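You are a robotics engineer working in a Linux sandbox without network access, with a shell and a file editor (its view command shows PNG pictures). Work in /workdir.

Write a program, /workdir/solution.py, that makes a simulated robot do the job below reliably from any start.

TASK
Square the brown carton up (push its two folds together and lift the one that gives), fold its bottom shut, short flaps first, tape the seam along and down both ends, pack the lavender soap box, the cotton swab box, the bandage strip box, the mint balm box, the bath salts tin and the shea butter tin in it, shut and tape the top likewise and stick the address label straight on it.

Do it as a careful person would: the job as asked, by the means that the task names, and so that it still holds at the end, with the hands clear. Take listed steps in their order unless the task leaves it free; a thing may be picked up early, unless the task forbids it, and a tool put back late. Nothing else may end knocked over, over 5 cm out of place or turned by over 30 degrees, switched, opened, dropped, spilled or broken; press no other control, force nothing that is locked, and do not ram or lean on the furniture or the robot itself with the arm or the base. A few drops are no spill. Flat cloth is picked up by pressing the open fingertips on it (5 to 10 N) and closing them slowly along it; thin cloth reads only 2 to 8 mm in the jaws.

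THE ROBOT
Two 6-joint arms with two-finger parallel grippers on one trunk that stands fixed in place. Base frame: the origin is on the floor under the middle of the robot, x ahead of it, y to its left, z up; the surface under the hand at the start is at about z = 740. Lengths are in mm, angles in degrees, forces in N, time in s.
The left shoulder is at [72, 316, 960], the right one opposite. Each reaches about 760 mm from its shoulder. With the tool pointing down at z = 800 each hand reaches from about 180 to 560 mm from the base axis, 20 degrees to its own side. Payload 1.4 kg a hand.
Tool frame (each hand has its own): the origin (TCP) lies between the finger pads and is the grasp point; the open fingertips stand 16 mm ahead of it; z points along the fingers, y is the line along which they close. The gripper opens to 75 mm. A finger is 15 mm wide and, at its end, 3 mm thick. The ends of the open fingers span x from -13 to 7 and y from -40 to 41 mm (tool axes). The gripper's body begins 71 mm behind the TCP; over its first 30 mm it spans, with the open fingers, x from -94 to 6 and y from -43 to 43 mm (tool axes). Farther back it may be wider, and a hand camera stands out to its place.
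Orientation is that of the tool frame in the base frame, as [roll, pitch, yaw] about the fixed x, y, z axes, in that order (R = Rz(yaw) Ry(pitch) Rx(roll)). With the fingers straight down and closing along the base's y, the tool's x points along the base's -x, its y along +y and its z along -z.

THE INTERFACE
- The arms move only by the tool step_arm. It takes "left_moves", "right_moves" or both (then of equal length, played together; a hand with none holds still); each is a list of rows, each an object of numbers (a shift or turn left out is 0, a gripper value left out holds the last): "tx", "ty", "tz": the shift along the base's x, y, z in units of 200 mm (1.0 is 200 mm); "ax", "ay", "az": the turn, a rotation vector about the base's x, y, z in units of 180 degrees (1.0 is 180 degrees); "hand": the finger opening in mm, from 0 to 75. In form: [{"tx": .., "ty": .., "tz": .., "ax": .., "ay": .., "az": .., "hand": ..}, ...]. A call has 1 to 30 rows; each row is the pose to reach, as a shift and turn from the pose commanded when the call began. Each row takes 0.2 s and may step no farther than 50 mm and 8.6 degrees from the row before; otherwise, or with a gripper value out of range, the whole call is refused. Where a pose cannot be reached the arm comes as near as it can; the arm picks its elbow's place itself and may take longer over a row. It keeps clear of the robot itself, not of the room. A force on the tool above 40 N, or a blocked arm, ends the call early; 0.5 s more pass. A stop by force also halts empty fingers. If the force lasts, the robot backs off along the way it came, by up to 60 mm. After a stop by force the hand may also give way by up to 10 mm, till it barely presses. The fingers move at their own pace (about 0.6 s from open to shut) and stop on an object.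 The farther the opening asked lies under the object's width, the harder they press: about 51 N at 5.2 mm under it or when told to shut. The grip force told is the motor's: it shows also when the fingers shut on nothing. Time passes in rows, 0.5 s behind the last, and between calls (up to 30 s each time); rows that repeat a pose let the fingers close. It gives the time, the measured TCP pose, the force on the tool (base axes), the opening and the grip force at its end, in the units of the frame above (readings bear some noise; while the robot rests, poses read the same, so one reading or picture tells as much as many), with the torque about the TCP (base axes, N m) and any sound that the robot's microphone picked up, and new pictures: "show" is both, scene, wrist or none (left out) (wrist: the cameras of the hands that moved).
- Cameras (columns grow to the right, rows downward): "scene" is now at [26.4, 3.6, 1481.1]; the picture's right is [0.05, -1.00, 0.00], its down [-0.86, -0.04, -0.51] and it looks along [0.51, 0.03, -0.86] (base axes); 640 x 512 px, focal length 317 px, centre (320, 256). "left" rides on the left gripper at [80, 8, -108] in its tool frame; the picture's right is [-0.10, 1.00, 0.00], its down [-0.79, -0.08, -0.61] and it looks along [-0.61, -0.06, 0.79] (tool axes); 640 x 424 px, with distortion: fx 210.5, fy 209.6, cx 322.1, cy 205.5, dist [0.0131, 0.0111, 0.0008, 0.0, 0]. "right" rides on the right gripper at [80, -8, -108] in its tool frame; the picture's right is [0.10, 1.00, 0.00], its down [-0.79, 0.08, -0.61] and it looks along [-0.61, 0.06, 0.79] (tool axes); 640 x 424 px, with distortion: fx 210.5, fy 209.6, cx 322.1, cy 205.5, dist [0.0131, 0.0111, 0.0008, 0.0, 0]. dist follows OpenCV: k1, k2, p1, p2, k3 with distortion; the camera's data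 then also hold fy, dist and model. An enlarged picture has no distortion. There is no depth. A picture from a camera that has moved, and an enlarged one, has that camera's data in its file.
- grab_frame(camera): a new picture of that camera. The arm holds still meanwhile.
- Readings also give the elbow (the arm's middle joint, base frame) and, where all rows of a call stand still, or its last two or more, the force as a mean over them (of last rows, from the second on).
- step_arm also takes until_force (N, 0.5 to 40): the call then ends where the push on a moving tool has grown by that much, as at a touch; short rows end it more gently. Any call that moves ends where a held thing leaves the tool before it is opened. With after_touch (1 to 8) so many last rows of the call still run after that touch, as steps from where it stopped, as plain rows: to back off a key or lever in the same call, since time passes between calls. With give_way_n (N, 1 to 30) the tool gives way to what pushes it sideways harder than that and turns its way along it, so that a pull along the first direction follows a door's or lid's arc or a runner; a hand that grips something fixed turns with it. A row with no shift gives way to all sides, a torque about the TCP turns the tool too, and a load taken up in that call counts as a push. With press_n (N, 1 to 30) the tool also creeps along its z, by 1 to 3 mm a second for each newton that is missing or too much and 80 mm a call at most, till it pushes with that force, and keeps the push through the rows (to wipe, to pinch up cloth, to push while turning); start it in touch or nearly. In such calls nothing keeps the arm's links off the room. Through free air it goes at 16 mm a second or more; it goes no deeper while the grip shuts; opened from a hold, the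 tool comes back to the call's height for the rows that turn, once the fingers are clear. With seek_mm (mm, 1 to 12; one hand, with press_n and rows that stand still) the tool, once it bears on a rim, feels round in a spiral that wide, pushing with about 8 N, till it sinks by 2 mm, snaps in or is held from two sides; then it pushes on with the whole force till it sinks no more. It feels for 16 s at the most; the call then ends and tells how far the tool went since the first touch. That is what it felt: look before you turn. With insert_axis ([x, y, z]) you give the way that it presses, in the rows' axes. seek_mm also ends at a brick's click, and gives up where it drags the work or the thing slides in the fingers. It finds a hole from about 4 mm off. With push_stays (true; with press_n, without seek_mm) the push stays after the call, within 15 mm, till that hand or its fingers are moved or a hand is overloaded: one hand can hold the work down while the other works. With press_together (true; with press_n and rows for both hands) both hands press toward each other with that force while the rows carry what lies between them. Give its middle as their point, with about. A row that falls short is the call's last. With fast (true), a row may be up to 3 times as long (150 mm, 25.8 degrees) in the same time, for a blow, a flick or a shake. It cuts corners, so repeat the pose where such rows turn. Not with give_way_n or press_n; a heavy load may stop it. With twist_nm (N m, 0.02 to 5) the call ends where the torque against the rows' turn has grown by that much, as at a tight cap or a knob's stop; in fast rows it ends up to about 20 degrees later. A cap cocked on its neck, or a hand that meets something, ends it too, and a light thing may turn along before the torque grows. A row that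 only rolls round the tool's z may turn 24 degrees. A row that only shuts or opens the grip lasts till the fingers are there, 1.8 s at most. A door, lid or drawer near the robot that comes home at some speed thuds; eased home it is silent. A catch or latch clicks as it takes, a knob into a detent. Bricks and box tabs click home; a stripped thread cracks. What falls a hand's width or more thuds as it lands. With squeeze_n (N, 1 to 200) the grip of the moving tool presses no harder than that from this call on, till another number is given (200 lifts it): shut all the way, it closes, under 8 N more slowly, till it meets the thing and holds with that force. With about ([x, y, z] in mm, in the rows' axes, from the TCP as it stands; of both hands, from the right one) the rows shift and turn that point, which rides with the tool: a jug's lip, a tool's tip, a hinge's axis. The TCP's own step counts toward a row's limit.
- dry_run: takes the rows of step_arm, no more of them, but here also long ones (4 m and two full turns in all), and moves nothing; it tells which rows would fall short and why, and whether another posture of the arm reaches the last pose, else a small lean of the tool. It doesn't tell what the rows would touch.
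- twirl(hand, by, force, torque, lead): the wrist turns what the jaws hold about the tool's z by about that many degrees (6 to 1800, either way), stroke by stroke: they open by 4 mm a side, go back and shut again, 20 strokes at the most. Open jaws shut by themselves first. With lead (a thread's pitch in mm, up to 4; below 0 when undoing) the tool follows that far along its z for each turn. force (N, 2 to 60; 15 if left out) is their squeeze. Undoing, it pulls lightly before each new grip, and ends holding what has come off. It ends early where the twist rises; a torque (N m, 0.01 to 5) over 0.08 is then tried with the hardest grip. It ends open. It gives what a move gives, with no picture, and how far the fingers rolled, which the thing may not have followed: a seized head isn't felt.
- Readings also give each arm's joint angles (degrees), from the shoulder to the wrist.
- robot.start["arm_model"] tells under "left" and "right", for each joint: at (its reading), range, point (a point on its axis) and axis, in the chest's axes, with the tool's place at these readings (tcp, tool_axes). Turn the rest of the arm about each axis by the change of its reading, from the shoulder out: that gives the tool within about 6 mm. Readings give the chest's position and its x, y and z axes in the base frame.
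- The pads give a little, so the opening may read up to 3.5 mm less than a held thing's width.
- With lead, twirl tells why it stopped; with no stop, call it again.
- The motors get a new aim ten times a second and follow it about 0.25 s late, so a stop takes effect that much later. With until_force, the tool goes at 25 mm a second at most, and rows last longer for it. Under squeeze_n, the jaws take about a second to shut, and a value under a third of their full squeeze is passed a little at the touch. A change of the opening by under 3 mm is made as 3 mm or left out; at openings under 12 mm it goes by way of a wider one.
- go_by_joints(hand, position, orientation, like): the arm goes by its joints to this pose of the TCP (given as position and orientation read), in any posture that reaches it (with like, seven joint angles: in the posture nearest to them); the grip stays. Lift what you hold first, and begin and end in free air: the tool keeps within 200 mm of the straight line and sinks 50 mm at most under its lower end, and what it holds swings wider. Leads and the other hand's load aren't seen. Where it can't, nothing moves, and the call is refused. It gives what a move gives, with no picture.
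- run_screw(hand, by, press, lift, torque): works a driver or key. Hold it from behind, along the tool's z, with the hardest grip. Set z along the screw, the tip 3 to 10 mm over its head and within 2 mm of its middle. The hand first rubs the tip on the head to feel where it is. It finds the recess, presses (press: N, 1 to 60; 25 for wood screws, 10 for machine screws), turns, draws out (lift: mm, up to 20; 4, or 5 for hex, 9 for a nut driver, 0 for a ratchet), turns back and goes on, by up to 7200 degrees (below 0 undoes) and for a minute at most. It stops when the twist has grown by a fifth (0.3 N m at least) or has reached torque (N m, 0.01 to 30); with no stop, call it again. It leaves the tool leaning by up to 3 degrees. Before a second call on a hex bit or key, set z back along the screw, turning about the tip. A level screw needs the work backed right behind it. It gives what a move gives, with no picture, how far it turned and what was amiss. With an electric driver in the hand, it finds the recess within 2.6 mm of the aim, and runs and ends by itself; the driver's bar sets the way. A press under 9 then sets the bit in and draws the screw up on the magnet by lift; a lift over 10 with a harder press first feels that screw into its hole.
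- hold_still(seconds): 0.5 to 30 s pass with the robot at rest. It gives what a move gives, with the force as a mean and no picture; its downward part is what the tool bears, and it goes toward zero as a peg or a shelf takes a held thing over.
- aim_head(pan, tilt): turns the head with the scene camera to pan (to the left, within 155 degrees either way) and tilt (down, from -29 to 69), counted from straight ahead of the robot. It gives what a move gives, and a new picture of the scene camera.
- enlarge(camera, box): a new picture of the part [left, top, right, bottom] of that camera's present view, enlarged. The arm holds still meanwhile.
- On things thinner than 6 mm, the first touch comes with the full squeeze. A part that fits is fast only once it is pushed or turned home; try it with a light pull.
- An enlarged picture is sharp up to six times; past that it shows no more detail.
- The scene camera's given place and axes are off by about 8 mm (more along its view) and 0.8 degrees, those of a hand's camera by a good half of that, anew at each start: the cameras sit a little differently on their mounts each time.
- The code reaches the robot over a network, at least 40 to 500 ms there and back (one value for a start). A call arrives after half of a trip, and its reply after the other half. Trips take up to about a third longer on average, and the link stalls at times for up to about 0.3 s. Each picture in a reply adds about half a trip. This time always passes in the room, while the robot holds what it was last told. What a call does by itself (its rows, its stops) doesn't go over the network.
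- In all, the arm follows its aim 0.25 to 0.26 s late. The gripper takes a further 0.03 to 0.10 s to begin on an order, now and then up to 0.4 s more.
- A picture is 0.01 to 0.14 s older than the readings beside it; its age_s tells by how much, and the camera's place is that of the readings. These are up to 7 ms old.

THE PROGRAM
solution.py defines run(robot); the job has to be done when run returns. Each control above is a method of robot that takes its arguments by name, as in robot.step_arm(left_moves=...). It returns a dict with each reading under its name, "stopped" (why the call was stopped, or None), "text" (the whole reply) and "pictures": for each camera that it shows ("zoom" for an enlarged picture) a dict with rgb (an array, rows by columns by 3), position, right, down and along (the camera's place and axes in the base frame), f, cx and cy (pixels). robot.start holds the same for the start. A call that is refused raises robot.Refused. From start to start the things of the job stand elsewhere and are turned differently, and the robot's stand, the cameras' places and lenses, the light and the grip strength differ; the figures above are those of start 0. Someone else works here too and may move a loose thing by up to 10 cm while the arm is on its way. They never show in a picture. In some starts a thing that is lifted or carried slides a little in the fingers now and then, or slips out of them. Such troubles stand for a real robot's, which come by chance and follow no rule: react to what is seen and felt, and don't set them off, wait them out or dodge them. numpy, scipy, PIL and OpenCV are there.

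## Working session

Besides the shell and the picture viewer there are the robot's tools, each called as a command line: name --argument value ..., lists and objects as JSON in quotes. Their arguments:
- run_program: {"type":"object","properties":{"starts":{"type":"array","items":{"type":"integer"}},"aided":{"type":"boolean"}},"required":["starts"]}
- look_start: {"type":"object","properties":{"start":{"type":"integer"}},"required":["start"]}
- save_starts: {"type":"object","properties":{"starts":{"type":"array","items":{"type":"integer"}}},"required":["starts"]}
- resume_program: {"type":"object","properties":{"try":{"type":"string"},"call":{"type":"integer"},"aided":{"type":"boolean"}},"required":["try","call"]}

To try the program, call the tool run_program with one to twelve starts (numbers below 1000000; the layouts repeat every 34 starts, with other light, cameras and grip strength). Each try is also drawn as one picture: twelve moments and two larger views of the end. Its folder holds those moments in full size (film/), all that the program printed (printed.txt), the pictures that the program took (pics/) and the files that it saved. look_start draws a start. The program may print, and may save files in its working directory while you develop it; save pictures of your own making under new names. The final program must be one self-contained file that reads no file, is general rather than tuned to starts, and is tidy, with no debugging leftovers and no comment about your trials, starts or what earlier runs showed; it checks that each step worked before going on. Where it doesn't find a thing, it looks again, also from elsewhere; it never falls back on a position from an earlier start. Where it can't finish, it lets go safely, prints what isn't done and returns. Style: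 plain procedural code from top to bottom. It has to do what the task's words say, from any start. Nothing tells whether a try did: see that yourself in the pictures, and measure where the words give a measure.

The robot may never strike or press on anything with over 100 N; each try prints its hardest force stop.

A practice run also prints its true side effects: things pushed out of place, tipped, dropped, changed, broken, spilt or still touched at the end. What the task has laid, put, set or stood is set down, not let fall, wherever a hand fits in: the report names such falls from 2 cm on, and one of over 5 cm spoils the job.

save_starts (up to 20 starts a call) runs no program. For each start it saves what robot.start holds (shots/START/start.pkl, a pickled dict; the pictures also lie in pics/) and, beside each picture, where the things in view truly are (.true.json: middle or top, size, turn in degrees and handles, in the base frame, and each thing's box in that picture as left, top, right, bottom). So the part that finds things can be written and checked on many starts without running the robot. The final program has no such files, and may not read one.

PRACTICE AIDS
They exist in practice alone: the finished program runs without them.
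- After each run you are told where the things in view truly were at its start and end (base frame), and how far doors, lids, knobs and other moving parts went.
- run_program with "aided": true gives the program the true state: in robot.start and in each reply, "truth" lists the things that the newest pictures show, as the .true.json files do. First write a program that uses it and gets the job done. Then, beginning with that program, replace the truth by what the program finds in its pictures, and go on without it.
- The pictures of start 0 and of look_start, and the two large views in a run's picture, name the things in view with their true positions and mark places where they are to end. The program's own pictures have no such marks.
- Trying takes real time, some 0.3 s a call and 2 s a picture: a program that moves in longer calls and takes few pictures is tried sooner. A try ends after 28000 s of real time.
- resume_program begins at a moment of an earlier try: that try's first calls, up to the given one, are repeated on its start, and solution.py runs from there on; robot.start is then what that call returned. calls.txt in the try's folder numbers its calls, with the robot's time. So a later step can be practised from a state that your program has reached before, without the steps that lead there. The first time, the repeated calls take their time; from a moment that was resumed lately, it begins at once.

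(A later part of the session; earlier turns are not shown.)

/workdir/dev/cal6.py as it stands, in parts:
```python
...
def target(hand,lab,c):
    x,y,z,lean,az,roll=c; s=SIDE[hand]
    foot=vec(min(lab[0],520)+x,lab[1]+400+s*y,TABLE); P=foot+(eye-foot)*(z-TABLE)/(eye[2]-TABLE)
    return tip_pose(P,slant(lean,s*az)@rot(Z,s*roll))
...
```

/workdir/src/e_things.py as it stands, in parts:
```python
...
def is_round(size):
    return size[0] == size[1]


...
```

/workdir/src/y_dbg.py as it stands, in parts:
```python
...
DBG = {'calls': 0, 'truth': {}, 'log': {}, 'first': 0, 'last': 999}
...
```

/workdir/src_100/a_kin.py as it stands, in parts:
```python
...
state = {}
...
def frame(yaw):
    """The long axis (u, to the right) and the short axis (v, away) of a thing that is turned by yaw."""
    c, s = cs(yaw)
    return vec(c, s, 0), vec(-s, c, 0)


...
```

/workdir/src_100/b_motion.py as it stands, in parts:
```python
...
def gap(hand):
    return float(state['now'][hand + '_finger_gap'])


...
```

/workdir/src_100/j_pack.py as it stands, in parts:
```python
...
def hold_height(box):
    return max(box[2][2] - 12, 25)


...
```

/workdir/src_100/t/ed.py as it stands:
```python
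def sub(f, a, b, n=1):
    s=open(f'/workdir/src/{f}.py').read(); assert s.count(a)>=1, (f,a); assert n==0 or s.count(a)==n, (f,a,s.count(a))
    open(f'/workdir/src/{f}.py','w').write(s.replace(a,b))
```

```bash
cd /workdir; cat src/a_kin.py src/b_motion.py
```

```text
"""Squares up a flat carton, shuts and tapes its bottom, packs six toiletries, shuts and tapes its top and labels it."""
from itertools import permutations, product

import cv2
import numpy as np
from scipy.optimize import least_squares
from scipy.spatial.transform import Rotation

TABLE = 740.0
X, Y, Z = np.eye(3)
SIDE = {'left': 1.0, 'right': -1.0}
state = {}


class Trouble(Exception):
    """A step that has not worked and cannot be put right."""


class Mishap(Trouble):
    """Something has slipped, moved or got in the way, and the step may be tried again."""


# ---------------------------------------------------------------- geometry

def vec(*a):
    return np.array(a, float)


def norm(v):
    return float(np.linalg.norm(v))


def unit(v):
    return v / norm(v)


def cs(deg):
    return np.cos(np.radians(deg)), np.sin(np.radians(deg))


def wrapped(deg, period=360):
    return (deg + period / 2) % period - period / 2


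def bearing(v):
    return np.degrees(np.arctan2(v[1], v[0]))


def level(p, z):
    return vec(p[0], p[1], z)


def from_rotvec(deg):
    return cv2.Rodrigues(np.radians(deg))[0]


def rotvec(R):
    return np.degrees(Rotation.from_matrix(R).as_rotvec())


def rot(axis, deg):
    return from_rotvec(unit(axis) * deg)


def frame(yaw):
    """The long axis (u, to the right) and the short axis (v, away) of a thing that is turned by yaw."""
    c, s = cs(yaw)
    return vec(c, s, 0), vec(-s, c, 0)


def spot(box, along=0.0, across=0.0, height=0.0):
    """A point given in the axes of a box, which is a place and a yaw."""
    u, v = frame(box[1])
    return box[0] + along * u + across * v + height * Z


def partway(a, b, t):
    return a[0] + (b[0] - a[0]) * t, a[1] + (b[1] - a[1]) * t


def close_to(a, b, mm, deg):
    return norm((a[0] - b[0])[:2]) < mm and abs(wrapped(a[1] - b[1], 180)) < deg


def tool_axes(z, x):
    """The tool's orientation with the fingers along z and the camera's side toward x."""
    z = unit(z)
    x = unit(x - z * (x @ z))
    return np.column_stack([x, np.cross(z, x), z])


def slant(lean, yaw):
    """Fingers that lean from straight down toward the bearing yaw, the camera behind them."""
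    d = frame(yaw)[0]
    return tool_axes(cs(lean)[1] * d - cs(lean)[0] * Z, -cs(lean)[0] * d - cs(lean)[1] * Z)


def up(target, h):
    return target[0] + h * Z, target[1]


def between(a, b, t):
    return a[0] + (b[0] - a[0]) * t, from_rotvec(rotvec(b[1] @ a[1].T) * t) @ a[1]


# ---------------------------------------------------------------- the arms

LO, HI = vec(-148, -88, 2, -88, 2, -118), vec(173, 118, 175, 88, 178, 118)
SHOULDER_OUT, UPPER, FORE, FORE_OFF, WRIST, HAND = 20.0, 264.0, 245.0, 60.0, 73.7, vec(43.5, 0, 166.5)
STIFFNESS = vec(200, 350, 225, 14, 12, 10)
FINGERTIP = vec(0, 0, 16)
DOWN = slant(0, 0)
PARK = {hand: (vec(200, 520 * s, 1020), DOWN) for hand, s in SIDE.items()}
# An arm's errors: six joint offsets, the shift and the turn of its base, and the sag of its wrist.
AS_READ = np.zeros(13)


def arm_base(hand, errors):
    """The readings are true for a hand that points down, so the base makes up for the offset of the wrist's pitch."""
    return vec(60 + 4.1 * errors[3], 300 * SIDE[hand], 960) + errors[6:9], from_rotvec(errors[9:12])


def chain(hand, q, errors=None):
    """Shoulder, elbow, the two wrist joints, TCP and tool axes for six motor angles."""
    errors = state['errors'][hand] if errors is None else errors
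    s, (base, R) = SIDE[hand], arm_base(hand, errors)
    q = q + errors[:6]
    R = R @ rot(Z, -s * q[0])
    shoulder = base + R @ vec(SHOULDER_OUT, 0, 0)
    R = R @ rot(Y, q[1])
    elbow = shoulder + R @ vec(0, 0, UPPER)
    R = R @ rot(Y, q[2])
    wrist = elbow + R @ vec(-FORE_OFF, 0, FORE)
    R = R @ rot(Y, q[3] + errors[12] * cs(q[1:4].sum())[1])
    heel = wrist + R @ vec(0, 0, WRIST)
    R = R @ rot(X, -s * (q[4] - 90)) @ rot(Z, -s * q[5])
    return shoulder, elbow, wrist, heel, heel + R @ HAND, R


def solve_arm(hand, target, errors=None):
    """The motor angles for a TCP pose, and the least distance to a joint limit in degrees (below 0: out of reach)."""
    errors = state['errors'][hand] if errors is None else errors
    s, (base, B) = SIDE[hand], arm_base(hand, errors)
    w = (target[0] - target[1] @ HAND - base) @ B
    A = rot(Z, -bearing(w)) @ B.T @ target[1]
    side = -np.degrees(np.arcsin(np.clip(A[1, 2], -1, 1)))
    pitch = wrapped(np.degrees(np.arctan2(A[0, 2], A[2, 2])) - 135) + 135
    roll = bearing(((rot(Y, pitch) @ rot(X, side)).T @ A)[:, 0])
    r, h = np.hypot(w[0], w[1]) - SHOULDER_OUT - WRIST * cs(pitch)[1], w[2] - WRIST * cs(pitch)[0]
    fore, reach = np.hypot(FORE, FORE_OFF), np.hypot(r, h)
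    bend = np.arccos(np.clip((reach ** 2 - UPPER ** 2 - fore ** 2) / (2 * UPPER * fore), -1, 1))
    q2 = np.degrees(np.arctan2(r, h) - np.arctan2(fore * np.sin(bend), UPPER + fore * np.cos(bend)))
    q3 = np.degrees(bend + np.arctan2(FORE_OFF, FORE))
    q4 = pitch - errors[12] * cs(pitch)[1] - q2 - q3
    q = vec(-s * bearing(w), q2, q3, q4, 90 - s * side, -s * roll) - errors[:6]
    return q, min(np.min(q - LO), np.min(HI - q), (UPPER + fore - 6 - reach) / 1.5)


def margin(hand, target):
    return solve_arm(hand, target)[1]


def eased(hand, target, spare=1.5):
    """The pose with the least change of the tool's roll and lean that the arm can reach."""
    (p, R), (q, room) = target, solve_arm(hand, target)
    if room >= spare:
        return target
    R = R @ rot(Z, SIDE[hand] * (q[5] - np.clip(q[5], LO[5] + spare + 1, HI[5] - spare - 1)))
    axis = np.cross(p - arm_base(hand, AS_READ)[0], Z)
    for lean in np.arange(0, 70, 0.5):
        for sign in (1, -1):
            if margin(hand, (p, rot(axis, sign * lean) @ R)) >= spare:
                return p, rot(axis, sign * lean) @ R
    return target


def braced(hand, target, loads):
    """The command that brings the soft arm onto the target under loads, given as (place, force on the tool)."""
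    p, R = eased(hand, target)
    q = solve_arm(hand, (p, R))[0]
    moved = [chain(hand, q + 0.01 * e)[4:] for e in np.eye(6)]
    p, R = chain(hand, q)[4:]
    work = [sum(f @ (a + B @ R.T @ (place - p) - place) for place, f in loads) for a, B in moved]
    torque = np.array(work) / np.radians(0.01) / 1000
    return chain(hand, q - np.degrees(torque / STIFFNESS))[4:]


def tip_pose(place, R, point=FINGERTIP):
    return place - R @ point, R


def pushing(hand, place, R, push):
    """The command with which the fingertips stay at a place and push with the given force."""
    return braced(hand, tip_pose(place, eased(hand, tip_pose(place, R))[1]), [(place, -push)])


# ---------------------------------------------------------------- moving

def motor_angles(hand):
    now = state['now']
    R = Rotation.from_euler('xyz', now[hand + '_orientation'], degrees=True).as_matrix()
    return solve_arm(hand, (vec(*now[hand + '_position']), R), AS_READ)[0]


def pose(hand):
    """Where the TCP truly is."""
    return chain(hand, motor_angles(hand))[4:]


def aim(hand):
    """Where the TCP was last told to be."""
    return chain(hand, state['aim'][hand])[4:]


def tip(hand):
    p, R = pose(hand)
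    return p + R @ FINGERTIP


def gap(hand):
    return float(state['now'][hand + '_finger_gap'])


def begin(robot):
    state.update(now=robot.start, errors={hand: AS_READ for hand in SIDE}, camera_error=np.zeros(6), heard='', doubted=(Z, 0))
    state['aim'] = {hand: motor_angles(hand) for hand in SIDE}


def wait(robot, seconds):
    state['now'] = robot.hold_still(seconds=seconds)


def play(robot, rows, grips=None, **options):
    """Sends true poses, a list for each hand, in calls of 30 rows at most."""
    angles = {hand: [solve_arm(hand, target)[0] for target in poses] for hand, poses in rows.items()}
    for first in range(0, len(next(iter(rows.values()))), 30):
        moves = {}
        for hand in rows:
            p0, R0 = chain(hand, state['aim'][hand], AS_READ)[4:]
            moves[hand + '_moves'] = []
            for q in angles[hand][first:first + 30]:
                p, R = chain(hand, q, AS_READ)[4:]
                row = dict(zip(('tx', 'ty', 'tz', 'ax', 'ay', 'az'), np.r_[(p - p0) / 200, rotvec(R @ R0.T) / 180].tolist()))
                if grips and hand in grips:
                    row['hand'] = float(np.clip(grips[hand], 0, 75))
                moves[hand + '_moves'].append(row)
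        now = state['now'] = robot.step_arm(**moves, **options)
        state['heard'] += str(now.get('heard', ''))
        cut_short = now['stopped'] or next((key for key in now if 'out of reach' in key), None)
        for hand in rows:
            state['aim'][hand] = motor_angles(hand) if cut_short else angles[hand][first:first + 30][-1]
        called(now, cut_short)  # dbg
        if now['stopped']:
            raise Mishap(now['stopped'])
        if cut_short:
            return


def round_by_wrist(hand, a, b):
    """Eight poses from a to b. A wide turn goes the way that the wrist's joints allow."""
    qa, qb = solve_arm(hand, a)[0], solve_arm(hand, b)[0]
    if norm(rotvec(b[1] @ a[1].T)) < 50 and abs(qa[5] - qb[5]) < 90:
        return [between(a, b, t) for t in np.arange(1, 9) / 8]
    return [(a[0] + (b[0] - a[0]) * t, chain(hand, qa + (qb - qa) * t)[5]) for t in np.arange(1, 8) / 8] + [b]


def steps(a, b, mm, deg):
    return max(norm(b[0] - a[0]) / mm, norm(rotvec(b[1] @ a[1].T)) / deg, 1e-3)


def move(robot, left=None, right=None, mm=35.0, deg=7.0, rest=0, grips=None, **options):
    """Moves one hand or both through a pose or a list of poses, by mm and deg a row; two lists are played in step."""
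    ways = {hand: [aim(hand)] + [eased(hand, target) for target in (way if isinstance(way, list) else [way])]
            for hand, way in (('left', left), ('right', right)) if way is not None}
    count = max(len(way) for way in ways.values())
    for hand, way in ways.items():
        way += way[-1:] * (count - len(way))
        ways[hand] = way[:1] + [target for a, b in zip(way, way[1:]) for target in round_by_wrist(hand, a, b)]
    legs = 8 * (count - 1)
    length = np.cumsum([0] + [max(steps(way[i], way[i + 1], mm, deg) for way in ways.values()) for i in range(legs)])
    rows = {hand: [aim(hand)] for hand in ways}
    for u in np.interp(np.linspace(0, length[-1], int(np.ceil(length[-1])) + 1)[1:], length, np.arange(legs + 1)):
        i = min(int(u), legs - 1)
        ends = {hand: (rows[hand][-1], eased(hand, between(way[i], way[i + 1], u - i), 1.0)) for hand, way in ways.items()}
        parts = int(np.ceil(max(steps(a, b, 47, 8.1) for a, b in ends.values())))
        for hand, (a, b) in ends.items():
            rows[hand] += [between(a, b, (k + 1) / parts) for k in range(parts)]
    play(robot, {hand: poses[1:] + poses[-1:] * rest for hand, poses in rows.items()}, grips, **options)


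def move_both(robot, pose_of, way, **options):
    """Moves both hands through the poses that pose_of(hand, *w) gives for each w of the way."""
    move(robot, **{hand: [pose_of(hand, *w) for w in way] for hand in SIDE}, **options)


def grip(robot, hand, opening, **options):
    play(robot, {hand: [aim(hand)] * 2}, {hand: opening}, **options)


def pinch_flap(robot, squeeze):
    grip(robot, 'left', 0, squeeze_n=squeeze)
    if not 1 < gap('left') < 9:
        raise Mishap('the fingers have missed the flap')


def lag(hand, most=45.0):
    """The shift and turn by which the command leads the hand."""
    (p, R), (pa, Ra) = pose(hand), aim(hand)
    k = most / max(most, norm(pa - p))
    return k * (pa - p), k * rotvec(Ra @ R.T)


def shifted(target, bias):
    return target[0] + bias[0], from_rotvec(bias[1]) @ target[1]


def lead(robot, most=45.0, left=None, right=None, **options):
    """Moves like move(), the command leading by as much as the hand has lagged so far."""
    ways = {hand: [shifted(eased(hand, target), lag(hand, most)) for target in (way if isinstance(way, list) else [way])]
            for hand, way in (('left', left), ('right', right)) if way is not None}
    move(robot, **ways, **options)


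def bear_down(robot, hand, place, R, force):
    """Presses the fingertips on a level face; gives their place as felt."""
    for _ in range(2):
        move(robot, **{hand: pushing(hand, place, R, -force * Z)}, mm=7, rest=1)
        place = level(place, tip(hand)[2])
    return place


def park(robot, *hands):
    """Takes the hands up and out of the head camera's way."""
    move(robot, **{hand: [up(aim(hand), max(0, 1020 - aim(hand)[0][2])), PARK[hand]] for hand in hands or SIDE}, mm=45, deg=8)
```

```bash
cd /workdir; cat src/c_vision.py src/e_things.py
```

```text
# ---------------------------------------------------------------- seeing

def corrected(picture, error):
    """A picture of the head camera with its place (eye) and axes (right, down, along) put right."""
    axes = from_rotvec(error[3:]) @ np.column_stack([picture[k] for k in ('right', 'down', 'along')])
    return {**picture, 'eye': picture['position'] + error[:3], 'axes': axes}


def project(view, points):
    d = (points - view['eye']) @ view['axes']
    return d[..., :2] / d[..., 2:] * view['f'] + [view['cx'] - 0.5, view['cy'] - 0.5]


def sighted(view, pixel, z):
    """The point at height z that a pixel shows."""
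    ray = view['axes'] @ vec(pixel[0] + 0.5 - view['cx'], pixel[1] + 0.5 - view['cy'], view['f'])
    return view['eye'] + ray * (z - view['eye'][2]) / ray[2]


def px_per_mm(view, point):
    return view['f'] / ((point - view['eye']) @ view['axes'][:, 2])


def look_wide(robot, pan=0, tilt=56):
    state['now'] = robot.aim_head(pan=pan, tilt=tilt)
    state['wide'] = state['now']['pictures']['scene']
    return corrected(state['wide'], state['camera_error'])


def look(robot, point, half):
    """An enlarged picture that reaches half mm to either side of a point."""
    wide = corrected(state['wide'], state['camera_error'])
    size = min(half * px_per_mm(wide, point), 319) * vec(1, 0.8)
    middle = np.clip(project(wide, point), size, vec(640, 512) - size)
    reply = robot.enlarge(camera='scene', box=[int(a) for a in (*(middle - size), *(middle + size))])
    looked(reply)  # dbg
    return corrected(reply['pictures']['zoom'], state['camera_error'])


def hand_view(robot, hand, target=None):
    """A picture of a hand's camera, its place and axes being those that it has with the TCP at a target, or where it is."""
    view = corrected(robot.grab_frame(camera=hand)['pictures'][hand], np.zeros(6))
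    (p, R), (true_p, true_R) = chain(hand, motor_angles(hand), AS_READ)[4:], target or pose(hand)
    return {**view, 'eye': true_p + true_R @ R.T @ (view['eye'] - p), 'axes': true_R @ R.T @ view['axes']}


def colours(view, points):
    """The colours that a picture shows at an array (rows, columns, 3) of points."""
    return cv2.remap(view['rgb'], project(view, points).astype('f4'), None, cv2.INTER_LINEAR)


def hsv(rgb):
    """Hue in degrees, saturation and brightness from 0 to 1."""
    return cv2.cvtColor(rgb.astype('f4') / 255, cv2.COLOR_RGB2HSV).transpose(2, 0, 1)


def patch(centre, yaw, length, width, step=2.0):
    """A level grid of points about a centre."""
    u, v = frame(yaw)
    a, b = (np.arange(-size / 2, size / 2 + 0.01, step) for size in (length, width))
    return centre + a[:, None, None] * u + b[None, :, None] * v


def ring(*corners):
    return list(zip(corners, corners[1:] + corners[:1]))


def rectangle(length, width, z, along=0.0, across=0.0):
    return ring(*[(along + a * length / 2, across + b * width / 2, z) for a, b in ((-1, -1), (1, -1), (1, 1), (-1, 1))])


def circle(radius, z, along=0.0, across=0.0):
    return ring(*[(along + 1.02 * radius * cs(a)[0], across + 1.02 * radius * cs(a)[1], z) for a in range(0, 360, 30)])


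def edge_scores(view, image, pieces, places, yaw, reach):
    """For each place of a thing, how clearly the picture shows its edges there, from 0 to 1."""
    points = pieces @ rot(Z, yaw).T
    ends = project(view, points[:, [0, -1]] + places.mean(0))
    across = (ends[:, 1] - ends[:, 0])[:, ::-1] * vec(1, -1)
    across *= reach / np.linalg.norm(across, axis=1, keepdims=True)
    pixels = project(view, places[:, None, None] + points)
    sides = [cv2.remap(image, (pixels + s * across[:, None]).reshape(len(places), -1, 2).astype('f4'), None,
                       cv2.INTER_LINEAR, borderMode=cv2.BORDER_REPLICATE) for s in (-1, 1)]
    contrast = np.linalg.norm((sides[0] - sides[1]).reshape(*pixels.shape[:3], 3).mean(2), axis=2)
    return (contrast / (contrast + 0.15)).mean(1)


def fit_edges(view, edges, place, yaw, mm, deg):
    """Slides a thing's edges by up to mm (one figure, or one for x and y each) and turns them by up to deg about a guess,
    till they lie on those in the picture. Gives place, yaw and score."""
    pieces = []
    for a, b in np.array(edges, float):
        n = int(np.ceil(norm(b - a) / 45))
        pieces += list(np.linspace(a, b, 6 * n + 2)[1:-1].reshape(n, 6, 3))
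    pieces, place, mm = np.array(pieces), level(place, 0), mm * np.ones(2)
    per_mm, scale = np.degrees(1 / np.linalg.norm(pieces[..., :2], axis=2).max()), px_per_mm(view, place + pieces.mean((0, 1)))
    picture, best = np.log(view['rgb'].astype('f4') + 12), [(0, place, yaw)]
    for step, keep in ((4, 5), (1.4, 2), (0.5, 1)):
        blur = max(0.8, 0.45 * step * scale)
        image, found = cv2.GaussianBlur(picture, (0, 0), blur), []
        grid = np.stack(np.meshgrid(*[step * np.arange(-n, n + 1) for n in np.ceil(mm / step - 0.2)], 0), -1).reshape(-1, 3)
        for _, p, a in best:
            for turn in np.linspace(-deg, deg, 2 * int(deg / step / per_mm + 0.9) + 1):
                scores = edge_scores(view, image, pieces, p + grid, a + turn, 1.5 * blur)
                found += [(float(scores[i]), p + grid[i], a + turn) for i in np.argsort(-scores)[:12]]
        best = []
        for f in sorted(found, key=lambda f: -f[0]):
            if len(best) < keep and all(norm(f[1] - b[1]) + abs(f[2] - b[2]) / per_mm > 2.5 * step for b in best):
                best.append(f)
        mm, deg = step * (mm > 0), step * per_mm * (deg > 0)
    return best[0][1], best[0][2], best[0][0]


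# ---------------------------------------------------------------- finding things

BOARD, FEEDER_TOP, GUN_LEVEL = TABLE + 9, TABLE + 84, TABLE + 38
LABEL = (114, 76)
# Each item: its size, its range of hues, and the saturation that it has at least.
ITEMS = {'lavender soap box': ((75, 50, 28), (245, 328), 0.18), 'cotton swab box': ((75, 50, 30), (172, 225), 0.24),
         'bandage strip box': ((70, 45, 26), (15, 43), 0.72), 'mint balm box': ((70, 40, 34), (105, 165), 0.42),
         'bath salts tin': ((46, 46, 48), (-35, 18), 0.3), 'shea butter tin': ((50, 50, 34), (42, 72), 0.6)}
LENGTH, WIDTH, FLAP = 224, 154, 76
BOTTOM_UP, UPRIGHT = 172, 98
# The carton's shapes. Lying: its size along u, along v and upward. Standing: the height of the upper flaps' hinges,
# and the angles of the short and the long flaps.
LYING = {'flat': (382, 248, 8), 'tube': (222, 248, 158), 'one end shut': (222, 174, 158)}
OPEN, CREASED, FOLDED, SHUT = (0, 0), (70, 0), (90, 51), (90, 90)
# How clearly the edges of each shape show in a picture.
CLEAR = {'flat': 0.48, 'tube': 0.65, 'one end shut': 0.62, OPEN: 0.62, CREASED: 0.6, FOLDED: 0.52, SHUT: 0.58}
# How far out of square, in mm, the springy tube may stand before its flaps brace it.
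SHEARS = {(BOTTOM_UP, OPEN): (0, 8, 16, 24, 32), (BOTTOM_UP, CREASED): (0, 8, 16, 24)}


def search(robot, what, finder, centre, half):
    """Looks about a place till the finder makes the thing out; each time it looks farther round, and with the head turned."""
    for pan, more in ((None, 0), (None, 100), (12, 160), (-12, 160)):
        if pan is not None:
            look_wide(robot, pan, 60)
        found = finder(look(robot, centre, half + more), more)
        if pan is not None:
            look_wide(robot)
        if found is not None:
            return found
    raise Trouble(f'{what} is not to be seen')


def colour_share(view, points, hues, saturation):
    """For each point, how well it has the given colour, from 0 to 1."""
    h, s, _ = hsv(colours(view, points))
    return ((h - hues[0]) % 360 < hues[1] - hues[0]) * np.clip(s / saturation, 0, 1) ** 3


def colour_spots(view, centre, half, hues, saturation):
    """The three places about a centre where a colour stands out most."""
    grid = patch(centre, 0, 2 * half, 2 * half)
    share = colour_share(view, grid, hues, saturation)
    spots = cv2.GaussianBlur(share, (0, 0), 7) - cv2.GaussianBlur(share, (0, 0), 25)
    peaks = (spots == cv2.dilate(spots, np.ones((21, 21)))) & (spots > 0.03)
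    return grid[peaks][np.argsort(-spots[peaks])[:3]]


def is_round(size):
    return size[0] == size[1]


def solid(view, box, size, floor):
    """The edges of a box or tin that the camera can see, those of its top first."""
    eye, rise = (view['eye'] - level(box[0], 0)) @ rot(Z, box[1]), size[2] * Z
    foot = np.array(circle(size[0] / 2, floor) if is_round(size) else rectangle(*size[:2], floor))
    if size[0] == size[2] != size[1]:
        side = np.sign(eye[1])
        foot = np.array(circle(size[0] / 2, -size[1] / 2)) @ rot(X, 90 * side) + (floor + size[2] / 2) * Z
        rise = side * size[1] * Y
    faces = [size[2] > 20 and unit(np.cross(b - a, rise)) @ unit(eye - a) > 0.06 for a, b in foot]
    return [*(foot + rise), *foot[faces], *[(a, a + rise) for i, (a, _) in enumerate(foot) if faces[i] != faces[i - 1]]]


def item_fit(view, name, guess, mm, deg):
    """An item's place, yaw and size as it lies, near a guess of these, and how well its edges and its colour fit there."""
    (_, hues, saturation), floor, size = ITEMS[name], guess[0][2], guess[2]
    place, yaw, score = fit_edges(view, solid(view, guess, size, floor), *guess[:2], mm, 0 if is_round(size) else deg)
    share = np.mean([colour_share(view, patch(level(place, floor + h * size[2]), yaw, 0.7 * size[0], 0.7 * size[1]), hues, saturation)
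                     for h in (0.2, 0.9)])
    return (level(place, floor), yaw, size), score * min(1, 0.7 + 1.5 * share) * (share > 0.03)


def item_in(view, name, centre, half, tipped=False):
    """An item that stands within half mm of a centre, or None. Tipped: it may also lie on another of its sides."""
    (a, b, c), hues, saturation = ITEMS[name]
    fits = [item_fit(view, name, (level(seed, BOARD), yaw, size), 28, 15)
            for seed in colour_spots(view, level(centre, BOARD + 0.6 * c), half, hues, saturation)
            for size in {(a, b, c), (a, c, b), (b, c, a)} if tipped or size == (a, b, c)
            for yaw in range(0, 180, 180 if is_round(size) else 30)]
    box, score = max(fits, key=lambda fit: fit[1], default=(None, 0))
    noted(name, *(box or (None, None))[:2], score, *(box[2:] if tipped and box else ()))  # dbg
    return box if score > (0.52 if a == b else 0.56) else None


def find_item(robot, name, near, half, tipped=False):
    return search(robot, 'the ' + name, lambda view, more: item_in(view, name, near, half + more, tipped), level(near, BOARD + 30), half + 40)


def find_label(robot, near, half):
    """Place and yaw of the label on its feeder."""
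    def finder(view, more):
        place, yaw, score = fit_edges(view, rectangle(*LABEL, FEEDER_TOP), near, 0, half + more, 12)
        _, saturation, _ = hsv(colours(view, patch(level(place, FEEDER_TOP), yaw, LABEL[0] - 10, LABEL[1] - 10)))
        noted('address label', place, yaw - 90, score)  # dbg
        return (level(place, FEEDER_TOP), yaw) if score > 0.75 and np.median(saturation) < 0.2 else None
    return search(robot, 'the label', finder, level(near, FEEDER_TOP), half + 80)


GUN_EDGES = rectangle(125, 22, GUN_LEVEL + 17, 2.5) + circle(53, GUN_LEVEL + 24, 129, 27) + circle(36, GUN_LEVEL + 24, 129, 27)


def handle_shows(view, gun):
    """Whether the free end of the gun's red handle is just where it should be."""
    red = [colour_share(view, patch(spot(gun, along, 0, 17), gun[1], length, 14), (-20, 15), 0.5).mean() for along, length in ((-35, 36), (-98, 16))]
    say('  handle', *red)  # dbg
    return red[0] > 0.75 and red[1] < 0.3


def find_gun(robot, near, yaw):
    """Place of the middle of the gun's handle, and the bearing from there to its head."""
    def finder(view, more):
        place, turn, score = fit_edges(view, GUN_EDGES, near, yaw, 50 + more / 1.5, 12 + more / 4)
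        red = colour_share(view, patch(level(place, GUN_LEVEL + 17), turn, 90, 12), (-20, 15), 0.5).mean()
        noted('red tape gun', place + rot(Z, turn) @ vec(93, 17, 0), turn, score, red)  # dbg
        return (level(place, GUN_LEVEL), turn) if score > 0.55 and red > 0.5 else None
    return search(robot, 'the tape gun', finder, level(near, GUN_LEVEL) + 70 * frame(yaw)[0], 210)


def carton_edges(view, box, shape):
    if shape == 'flat':
        slots = [((x, 50 * end, TABLE + 8), (x, 122 * end, TABLE + 8)) for x in (-40, -34) for end in (-1, 1)]
        return solid(view, box, LYING[shape], TABLE) + slots
    if shape in LYING:
        return solid(view, box, LYING[shape], TABLE)
    height, (short, long) = shape
    edges = solid(view, box, (LENGTH, WIDTH, height), TABLE)
    hinges, edges = edges[:4], edges[4:]
    for (a, b), angle, lower in zip(hinges, (long, short) * 2, (0, 4) * 2):
        a, b = a + 4 * unit(b - a) - lower * Z, b - 4 * unit(b - a) - lower * Z
        flap = FLAP * (cs(angle)[0] * Z + cs(angle)[1] * unit(np.cross(Z, b - a)))
        edges += [(a, b)] * (angle > 30) + [(a, a + flap), (a + flap, b + flap), (b + flap, b)] * (angle < 65)
    return edges


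def carton_in(view, shape, box, mm, deg, shear=0.0):
    """The carton's place and yaw near a guess, and how well the shape fits. Shear shifts its back wall along u."""
    for reach in ((mm, deg), (4, 2)):
        edges = np.array(carton_edges(view, box, shape))
        edges[..., 0] += shear * (edges[..., 2] - TABLE if shape in LYING else edges[..., 1]) / WIDTH
        place, yaw, score = fit_edges(view, edges, *box, *reach)
        box = level(place, TABLE), yaw
    return box, score


def find_carton(robot, *shapes, mm=50, deg=16):
    """Looks where the carton has got to and which of some shapes it has, and keeps both in mind."""
    def merit(fit):
        return fit[1] / CLEAR[fit[2] if fit[2] in LYING else fit[2][1]]

    def finder(view, more):
        fits = [(*carton_in(view, shape, state['carton'], mm + more / 2, deg + more / 5, shear), shape)
                for shape in shapes for shear in SHEARS.get(shape, (0,) if shape in LYING else (0, 8))]
        best = max(fits, key=merit)
        noted(best[2], *best[0], merit(best), *[merit(f) for f in fits if f[2] != best[2]])  # dbg
        return (best[0], best[2]) if merit(best) > (0.66 if best[2] == (UPRIGHT, SHUT) else 0.8) else None
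    shapes = shapes or (state['shape'],)
    height = max(LYING[shape][2] if shape in LYING else shape[0] + FLAP for shape in shapes)
    state['carton'], state['shape'] = search(robot, 'the carton', finder, spot(state['carton'], height=height / 2), 220 + mm)
    return state['carton']


def tape_shows(robot):
    """Whether both edges of the tape show all along the seam and down the left end. Glare may make one stretch faint."""
    box, top = state['carton'], TABLE + state['shape'][0] + 2
    view = look(robot, level(box[0], top - 40), 200)
    stretches = [((along - 20, top), (along + 20, top)) for along in range(-88, 89, 44)] + [((-112, top - 14), (-112, top - 44))]
    scores = [fit_edges(view, [[(along, across, z) for along, z in ends] for across in (-24, 24)], *box, 5, 0)[2] for ends in stretches]
    say('  tape', 100 * np.array(scores))  # dbg
    return min(scores) > 0.15 and sorted(scores)[1] > 0.35


def doubt(box, what):
    """A thing is not to be seen where it was. Unless it was found there again after the last such doubt, it has been moved."""
    if not close_to(box, state['doubted'], 4, 5):
        state['doubted'] = box
        raise Mishap(f'{what} has been moved')
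```

```bash
cd /workdir; cat src/y_dbg.py; cat src/t/s.sh; cat src/t/ed.py; cat src/t/v2.py
```

```text
# ---------------------------------------------------------------- debug harness (not in the final build)
import base64, pickle, time
np.set_printoptions(suppress=True, linewidth=200)
DBG = {'calls': 0, 'truth': {}, 'log': {}, 'first': 0, 'last': 999}


class Counting:
    def __init__(self, robot):
        self.robot, self.start, self.Refused = robot, robot.start, robot.Refused

    def __getattr__(self, name):
        def call(**k):
            DBG['calls'] += 1
            reply = getattr(self.robot, name)(**k)
            t = reply.get('truth')
            if t and reply.get('pictures'):
                DBG['truth'] = {x['name'].replace('brown carton ', ''): x for x in (t['things'] if isinstance(t, dict) else t)}
                DBG['log'][DBG['calls']] = DBG['truth']
            return reply
        return call


def fmt(a):
    if isinstance(a, (np.ndarray, list, tuple)):
        try:
            return '[' + ' '.join(f'{x:.1f}'.rstrip('0').rstrip('.') for x in np.ravel(np.array(a, float))) + ']'
        except Exception:
            return str(a)
    if isinstance(a, dict):
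        return f"{fmt(a['centre'])} y{a['yaw']} t{a['tilt']}"
    return f'{a:.2f}' if isinstance(a, (float, np.floating)) else str(a)


DBG['out'] = open('log.txt', 'w')


def say(*a):
    print(f"#{DBG['calls']}", *[fmt(x) for x in a], file=DBG['out'], flush=True)


def called(now, stopped):
    if stopped or now.get('heard'):
        say('  !!', str(stopped)[:150] if stopped else '', now.get('heard') or '')


def looked(reply):
    pass


def true_middle(shape):
    c = DBG['truth'].get('brown carton')
    if not c:
        return None
    p, yaw = vec(*c['centre']), c['yaw']
    v = frame(yaw)[1]
    if shape == 'flat':
        return p + 77 * frame(yaw)[0], yaw
    if shape == 'tube':
        return p, yaw
    if shape == 'one end shut':
        return p - 37 * v, yaw
    return p + (75 if p[2] > 840 else -75) * v, yaw


def noted(name, p, yaw, *scores):
    t = true_middle(name) if name in LYING or isinstance(name, tuple) else (vec(*DBG['truth'][name]['centre']), DBG['truth'][name]['yaw']) if name in DBG['truth'] else None
    if p is None:
        say('  saw no', name, '' if t is None else t[0])
    else:
        say('  saw', str(name), p[:2], f'{yaw:.1f}', 'score', *scores, *([] if t is None else ['err', (p - t[0])[:2], f'{wrapped(yaw - t[1], 180):.1f}']))


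def creases():
    c = DBG['truth'].get('brown carton')
    s = '' if c is None else f"c{fmt(c['centre'])} y{c['yaw']} t{c['tilt']} "
    return s + ' '.join(''.join(w[0] for w in k.split()) + f"={v['now']:.0f}" for k, v in DBG['truth'].items()
                        if 'now' in v and ('wall' not in k or k == 'left wall'))


def hands(tag='', which=('left', 'right')):
    s = ''
    for h in which:
        (p, R), (pa, Ra) = pose(h), aim(h)
        s += f" | {h[0]} p{fmt(p.round(0))} e{fmt((p - pa).round(0))} a{fmt(rotvec(R @ Ra.T).round(0))} F{fmt(np.round(state['now'][h + '_wrist_force']))} g{gap(h):.0f}"
    say(tag, s)


def see(tag, point=None, half=220):
    if DBG.get('quiet'):
        return
    look(DBG['robot'], state['carton'][0] + 120 * Z if point is None else point, half)
    say(tag, creases())


def harness(robot):
    DBG['robot'] = Counting(robot)
    return DBG['robot']


def skipped(i, name):
    robot = DBG['robot']
    if i == 0 and 'resume' in DBG:
        saved = pickle.loads(base64.b64decode(DBG['resume']))
        DBG['first'], DBG['calls'] = saved.pop('_stage'), saved.pop('_call')
        state.update(saved)
    pickle.dump(DBG['log'], open('truth.pkl', 'wb'))
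    if i < DBG['first'] or i > DBG['last'] + 1:
        return True
    if i > DBG['first']:
        wait(robot, 0.5)
        saved = {k: v for k, v in state.items() if k != 'now'}
        saved['wide'] = {k: v for k, v in state['wide'].items() if k != 'rgb'}
        pickle.dump({**saved, '_stage': i, '_call': DBG['calls']}, open(f'ck{i}.pkl', 'wb'))
    say(f"== stage {i} {name} t={state['now']['t']:.0f}")
    return i > DBG['last']


def finished():
    look_wide(DBG['robot'])
    say('END', creases()); say('END', DBG['truth'].get('address label'), DBG['truth'].get('red tape gun'))
    DBG['out'].close()
    if DBG.get("blind"):
        DBG['robot'].aim_head(pan=120, tilt=-25)
    pickle.dump(DBG['log'], open('truth.pkl', 'wb'))


def inside():
    t = true_middle((98, OPEN))
    if t:
        say('  in:', *[f"{n[:4]}{fmt(((x['centre'] - level(t[0], FLOOR)) @ rot(Z, t[1])).round(0))}{wrapped(x['yaw'] - t[1], 180):.0f}/{x['tilt']}"
                       for n, x in DBG['truth'].items() if n in ITEMS and norm((x['centre'] - t[0])[:2]) < 130])


def dropping(robot, phase, way=None):
    """practice: DBG['drop'] = {item prefix: t}; t<0 drop after first lift; 0..1 on the way to the carton; >1 inside"""
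    t = DBG.get('drop', {}).get(state['item'][:4])
    if t is None or phase != (0 if t < 0 else 1 if t <= 1 else 2):
        return
    del DBG['drop'][state['item'][:4]]
    if t > 1:
        move(robot, left=way[:int(t) + 1], mm=20, deg=5)
    elif t >= 0:
        move(robot, left=between(aim('left'), way[0], t), mm=25, deg=6)
    grip(robot, 'left', 75); wait(robot, 1); grip(robot, 'left', 0, squeeze_n=12)
    raise Mishap('practice drop')


for d in /workdir/runs/$1*; do echo "=== $d"; grep -E "MISHAP|STOPPED|span|!! s|tape \[|lifting|drawing|drawn|#[0-9]+ label \[" $d/log.txt | cut -c1-150; done
def sub(f, a, b, n=1):
    s=open(f'/workdir/src/{f}.py').read(); assert s.count(a)>=1, (f,a); assert n==0 or s.count(a)==n, (f,a,s.count(a))
    open(f'/workdir/src/{f}.py','w').write(s.replace(a,b))
#!/usr/bin/env python3
"""v2.py cols width RUN:call ..."""
import sys, glob, os
from PIL import Image, ImageDraw
cols, w = int(sys.argv[1]), int(sys.argv[2]); want = sys.argv[3:]
h = int(w * .8); W = Image.new('RGB', (cols * w, -(-len(want) // cols) * h))
for i, a in enumerate(want):
    r, c = a.split(':'); c = int(c)
    d = (glob.glob(f'/workdir/runs/{r}') or glob.glob(f'/workdir/runs/{r}*'))[0]
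    calls = [int(l.split()[0]) for l in open(d + '/calls.txt') if 'enlarge' in l]
    fs = sorted(glob.glob(d + '/pics/*_zoom.png'), key=lambda f: int(os.path.basename(f).split('_')[0]))
    z = dict(zip(calls[::-1], fs[::-1]))
    m = Image.open(z[c]).convert('RGB').resize((w, h), Image.LANCZOS); dr = ImageDraw.Draw(m); dr.rectangle([0, 0, 110, 12], fill='black'); dr.text((2, 0), a, fill='yellow')
    W.paste(m, (i % cols * w, i // cols * h))
W.save('/workdir/pics/m.png')
```

```bash
cd /workdir; grep -h "inside" runs/10[0-7]*/log.txt runs/09[2-9]*/log.txt | cut -c1-130 | tail -50; grep -n "MISHAP\|STOPPED\|packing\|lifting\|drawing\|saw.*tin" runs/107_start167/log.txt | cut -c1-150 | tail -30; sed -n 368,385p runs/107_start167/calls.txt | cut -c1-150
```

```text
#433   inside mint balm box [92 90 65 57 96 73] [0 0 12.5 0 0 0]
#346   inside mint balm box [85 84 66 53 96 53] [0 0 21.9 0 0 0]
#357   inside mint balm box [90 92 62 58 94 85] [0 0 11.7 0 0 0]
#390   inside mint balm box [92 90 69 49 94 77] [0 0 0 0 0 0]
#356   inside mint balm box [89 89 80 65 96 86] [0 0 5.3 0 0 0]
#381   inside mint balm box [97 77 58 48 97 67] [0 0 23.2 0 0 0]
#411   inside mint balm box [92 94 76 55 95 90] [0 0 0 0 0 0]
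#379   inside mint balm box [99 70 75 41 96 89] [0 0 0 0 0 0]
#462   inside mint balm box [86 82 86 40 96 77] [0 0 0 0 0 0]
#381   inside mint balm box [83 80 89 65 95 87] [0 0 0 0 0 0]
#396   inside mint balm box [90 84 65 43 97 61] [0 0 20.8 0 0 0]
#392   inside mint balm box [64 49 87 45 96 70] [0 0 0 0 0 0]
#371   inside mint balm box [93 99 68 75 94 90] [0 0 0 0 0 0]
#415   inside mint balm box [89 78 95 51 97 89] [0 0 0 0 0 0]
#374   inside mint balm box [96 73 55 44 95 77] [0 0 24.4 0 0 0]
#388   inside mint balm box [86 94 91 78 95 89] [0 0 0 0 0 0]
#403   inside shea butter tin [96 93 72 79 90 35] [0 0 0 0 0 0]
#406   inside mint balm box [84 94 72 78 81 38] [0 0 0 0 0 0]
#364   inside mint balm box [86 70 63 50 93 91] [0 0 22.4 0 0 0]
#384   inside mint balm box [90 86 76 51 96 68] [0 0 10.5 0 0 0]
#386   inside mint balm box [72 57 69 42 96 77] [0 0 26 0 0 0]
#381   inside mint balm box [88 96 80 68 96 80] [0 0 0 0 0 0]
#364   inside mint balm box [62 51 55 36 98 82] [0 0 32 0 0 0]
#356   inside mint balm box [71 87 71 57 95 90] [0 0 9.9 0 0 0]
#346   inside mint balm box [86 64 57 45 96 40] [0 0 27.4 0 0 0]
#350   inside mint balm box [81 89 73 56 95 78] [0 0 3.6 0 0 0]
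11:#62   saw bath salts tin [629.5 327.5] 0.0 score 0.65 err [-0.5 -0.5] 78.0
12:#63   saw shea butter tin [606.3 434.9] 0.0 score 0.67 err [-0.7 -1.1] 78.0
153:#277 == stage 7 packing t=616
158:#282   saw bath salts tin [629.5 327] 0.0 score 0.66 err [-0.5 -1] 78.0
159:#283   saw shea butter tin [607.7 435.8] 0.0 score 0.66 err [0.7 -0.2] 78.0
160:#283 packing lavender soap box 35 -78.39
167:#296 packing cotton swab box 35 102.20
169:#298 MISHAP the cotton swab box has been moved
173:#305 packing cotton swab box 35 100.59
180:#318 packing bandage strip box 35 -78.03
187:#331 packing mint balm box 35 101.87
191:#336 MISHAP stopped in row 7 (left hand): the held thing left the tool; the commanded pose is now the measured one
195:#343 packing mint balm box 35 101.87
199:#349 MISHAP stopped in row 5 (left hand): the held thing left the tool; the commanded pose is now the measured one
203:#356 packing mint balm box 35 -74.34
210:#369 packing bath salts tin -7 118.54
211:#371   saw bath salts tin [630 327.5] 0.0 score 0.52 err [-0 -0.5] 78.0
214:#374 MISHAP stopped in row 7 (left hand): the held thing left the tool; the commanded pose is now the measured one
216:#381   saw bath salts tin [713.1 303.6] 106.9 score 0.45 [46 48 46] err [3.1 -0.4] -20.1
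220:#390   saw bath salts tin [713.8 303.7] 106.9 score 0.54 [46 48 46] err [3.8 -0.3] -20.1
222:#396 STOPPED the hand does not reach the bath salts tin
368 830.3 s step_arm
369 830.6 s enlarge
370 836.7 s step_arm
371 837.0 s enlarge
372 839.3 s step_arm
373 841.9 s step_arm
374 845.7 s step_arm
375 847.5 s step_arm
376 848.9 s step_arm
377 850.5 s step_arm
378 851.9 s step_arm
379 856.5 s step_arm
380 856.8 s enlarge
381 857.7 s enlarge
382 862.2 s step_arm
383 864.2 s step_arm
384 869.4 s step_arm
385 874.6 s step_arm
```

```bash
cd /workdir; grep -n enlarge runs/107_start167/calls.txt | tail -8; python3 src/t/v2.py 2 640 107_start167:381 107_start167:390; sed -n 208,226p runs/107_start167/log.txt | cut -c1-200
```

```text
365:365 821.3 s enlarge
369:369 830.6 s enlarge
371:371 837.0 s enlarge
380:380 856.8 s enlarge
381:381 857.7 s enlarge
389:389 881.9 s enlarge
390:390 883.6 s enlarge
391:391 884.4 s enlarge
#369   saw (98, (0, 0)) [437.9 32.3] -122.8 score 1.00 err [-2.2 -4.5] 0.2
#369   in: lave[65 45 13]1/0 cott[-62 41 14]1/0 band[74 -17 12]1/0 mint[-64 -21 16]1/0
#369 packing bath salts tin -7 118.54
#371   saw bath salts tin [630 327.5] 0.0 score 0.52 err [-0 -0.5] 78.0
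#373 gripped  | l p[631 329 786] e[3 1 1] a[0 -1 0] F[-3 -1 2] g49
#374   !! stopped in row 7 (left hand): the held thing left the tool; the commanded pose is now the measured one 
#374 MISHAP stopped in row 7 (left hand): the held thing left the tool; the commanded pose is now the measured one
#380   saw (98, (0, 0)) [437.7 32.6] -122.7 score 1.00 err [-2.4 -4.2] 0.3
#381   saw bath salts tin [713.1 303.6] 106.9 score 0.45 [46 48 46] err [3.1 -0.4] -20.1
#385 carried  | l p[427 74 893] e[1 3 -2] a[1 -0 -0] F[-3 4 -2] g3 | r p[507 -134 894] e[-8 -3 -1] a[-2 1 -0] F[-6 -2 -2] g3
#389   saw (98, (0, 0)) [470 -29.1] -67.8 score 1.03 err [1.5 -6] 0.2
#389 goal [470 -30 740] -66
#390   saw bath salts tin [713.8 303.7] 106.9 score 0.54 [46 48 46] err [3.8 -0.3] -20.1
#391   in: lave[64 45 13]0/0 cott[-64 40 14]1/0 band[74 -19 12]0/0 mint[-65 -23 16]1/0
#396 STOPPED the hand does not reach the bath salts tin
#397 END c[538 5 790] y-68.0 t90 
#397 END [565 -426 824] y-90.0 t0 [434 -368 778] y-90.0 t0
```

View /workdir/pics/m.png

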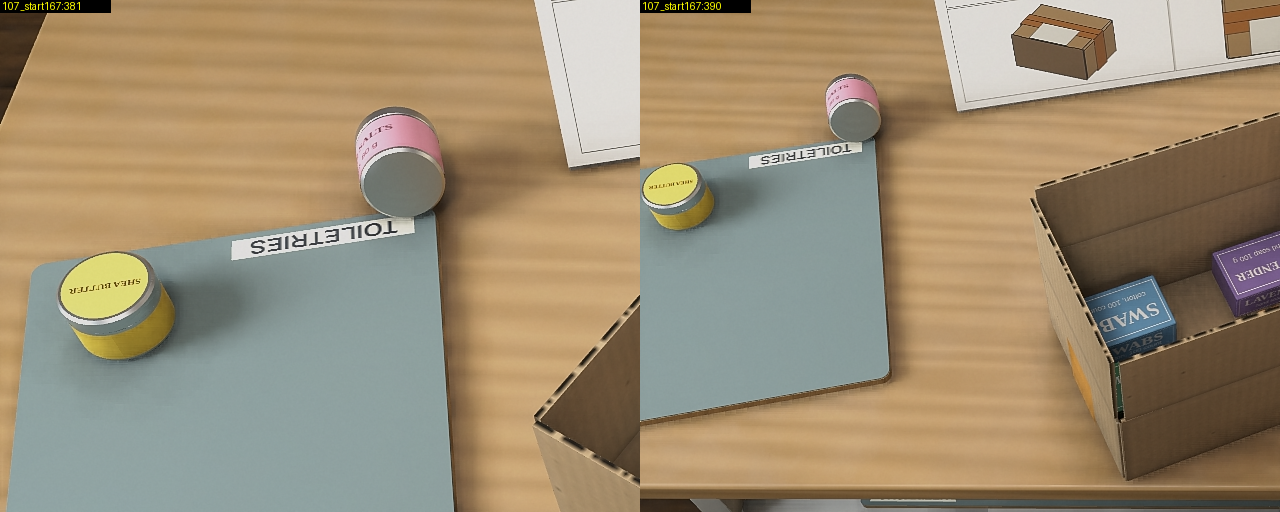

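```bash
cd /workdir; cp -r src src_107; cd src/t; cat > e1.py <<'EOF'
from ed import sub
sub('e_things', '''def solid(view, box, size, floor):''', '''def rolls(size):
    return size[0] == size[2] != size[1]


def solid(view, box, size, floor):''')
sub('e_things', "    if size[0] == size[2] != size[1]:\n        side", "    if rolls(size):\n        side")
sub('j_pack', '''def hold_height(box):
    return max(box[2][2] - 12, 25)


def opening_for(box):
    return min(box[2][1] + 22, 75)
''', '''def hold_height(box):
    return max(box[2][2] - (22 if rolls(box[2]) else 12), 25)


def span(name, target):
    """How wide an item is between the fingers."""
    _, yaw, (length, width, _) = state['items'][name]
    return length if abs(target[1][:, 1] @ frame(yaw)[0]) > 0.7 else width
''')
EOF
grep -n "opening_for\|room_for\|holds_item\|hold_height\|way_in" ../*.py
```

```text
../j_pack.py:36:def hold_height(box):
../j_pack.py:40:def opening_for(box):
../j_pack.py:44:def room_for(name, target):
../j_pack.py:46:    room, opening = min(margin('left', up(target, h)) for h in (0, 60)), opening_for(state['items'][name])
../j_pack.py:55:        place = spot((box[0], yaw), -back, 0, hold_height(box) + abs(tilt) / 3 + max(0, lean - 50) / 1.5)
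../j_pack.py:57:        room, free = room_for(name, target)
../j_pack.py:69:def holds_item():
../j_pack.py:75:    if not holds_item():
../j_pack.py:82:    move(robot, left=[(level(target[0], RIM + 70), target[1]), up(target, 60)], grips={'left': opening_for(box)}, rest=1)
../j_pack.py:107:        if not holds_item() or pose('left')[0][2] > way[-1][0][2] + 40:
../j_pack.py:127:def way_in(item, slot, lean):
../j_pack.py:130:    box, low = state['carton'], FLOOR + hold_height(item) + 6
../j_pack.py:158:    way = way_in(state['items'][name], state['slots'][name[-3:]][0], grasp[1])
../j_pack.py:172:        if clearance(outline(goal), name) > 10 and min(room_for(name, there)) > 4 and packing_grasp(name, goal, 3):
../z_run.py:7:            if holds_item():
```

```bash
cd /workdir/src/t; cat > e1.py <<'EOF'
from ed import sub
sub('e_things', '''def solid(view, box, size, floor):''', '''def rolls(size):
    """Whether a size is that of a tin on its side."""
    return size[0] == size[2] != size[1]


def solid(view, box, size, floor):''')
sub('e_things', "    if size[0] == size[2] != size[1]:\n        side", "    if rolls(size):\n        side")
sub('j_pack', '''def hold_height(box):
    return max(box[2][2] - 12, 25)


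def opening_for(box):
    return min(box[2][1] + 22, 75)
''', '''def hold_height(box):
    return max(box[2][2] - (22 if rolls(box[2]) else 12), 25)


def spans(box):
    """The widths by which an item may be gripped."""
    return box[2][:2] if rolls(box[2]) else box[2][1:2]


def opening_for(box):
    return min(max(spans(box)) + 22, 75)
''')
sub('j_pack', '''    best = -np.inf, None
    for yaw, lean, tilt in product(range(0, 360, 20) if is_round(box[2]) else (box[1], box[1] + 180), leans, (0, -6, 6, -12, 12)):
''', '''    best, yaws = (-np.inf, None), box[1] + np.arange(0, 360, 20 if is_round(box[2]) else 90 if rolls(box[2]) else 180)
    for yaw, lean, tilt in product(yaws, leans, (0, -6, 6, -12, 12)):
''')
sub('j_pack', '''abs(gap('left') - state['items'][state['item']][2][1]) < 9''', '''any(abs(gap('left') - span) < 9 for span in spans(state['items'][state['item']]))''')
sub('j_pack', "    (end, far), (length, width, _) = slot, item[2]\n", "    (end, far), length, width = slot, item[2][0], max(spans(item))\n")
sub('j_pack', '''    return cv2.GaussianBlur(share, (0, 0), 5).max() - np.median(share) > 0.2''', '''    return cv2.GaussianBlur(share, (0, 0), 5).max() - np.median(share) > (0.45 if name.endswith('tin') else 0.25)''')
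EOF
python3 e1.py; cd /workdir; cat > src/t/x_res167.py <<'EOF'
DBG['last'] = 7
EOF
python3 src/mk.py from=107_start167:7 last=7; cat runs/107_start167/calls.txt | sed -n 274,280p; ls runs/107_start167
```

```text
resume 107_start167 call 277
274 608.0 s step_arm
275 612.6 s step_arm
276 612.9 s enlarge
277 615.9 s hold_still
278 616.2 s enlarge
279 616.9 s enlarge
280 617.8 s enlarge
calls.txt
ck1.pkl
ck2.pkl
ck3.pkl
ck4.pkl
ck5.pkl
ck6.pkl
ck7.pkl
film
film.png
log.txt
pics
printed.txt
solution.py
truth.pkl
```

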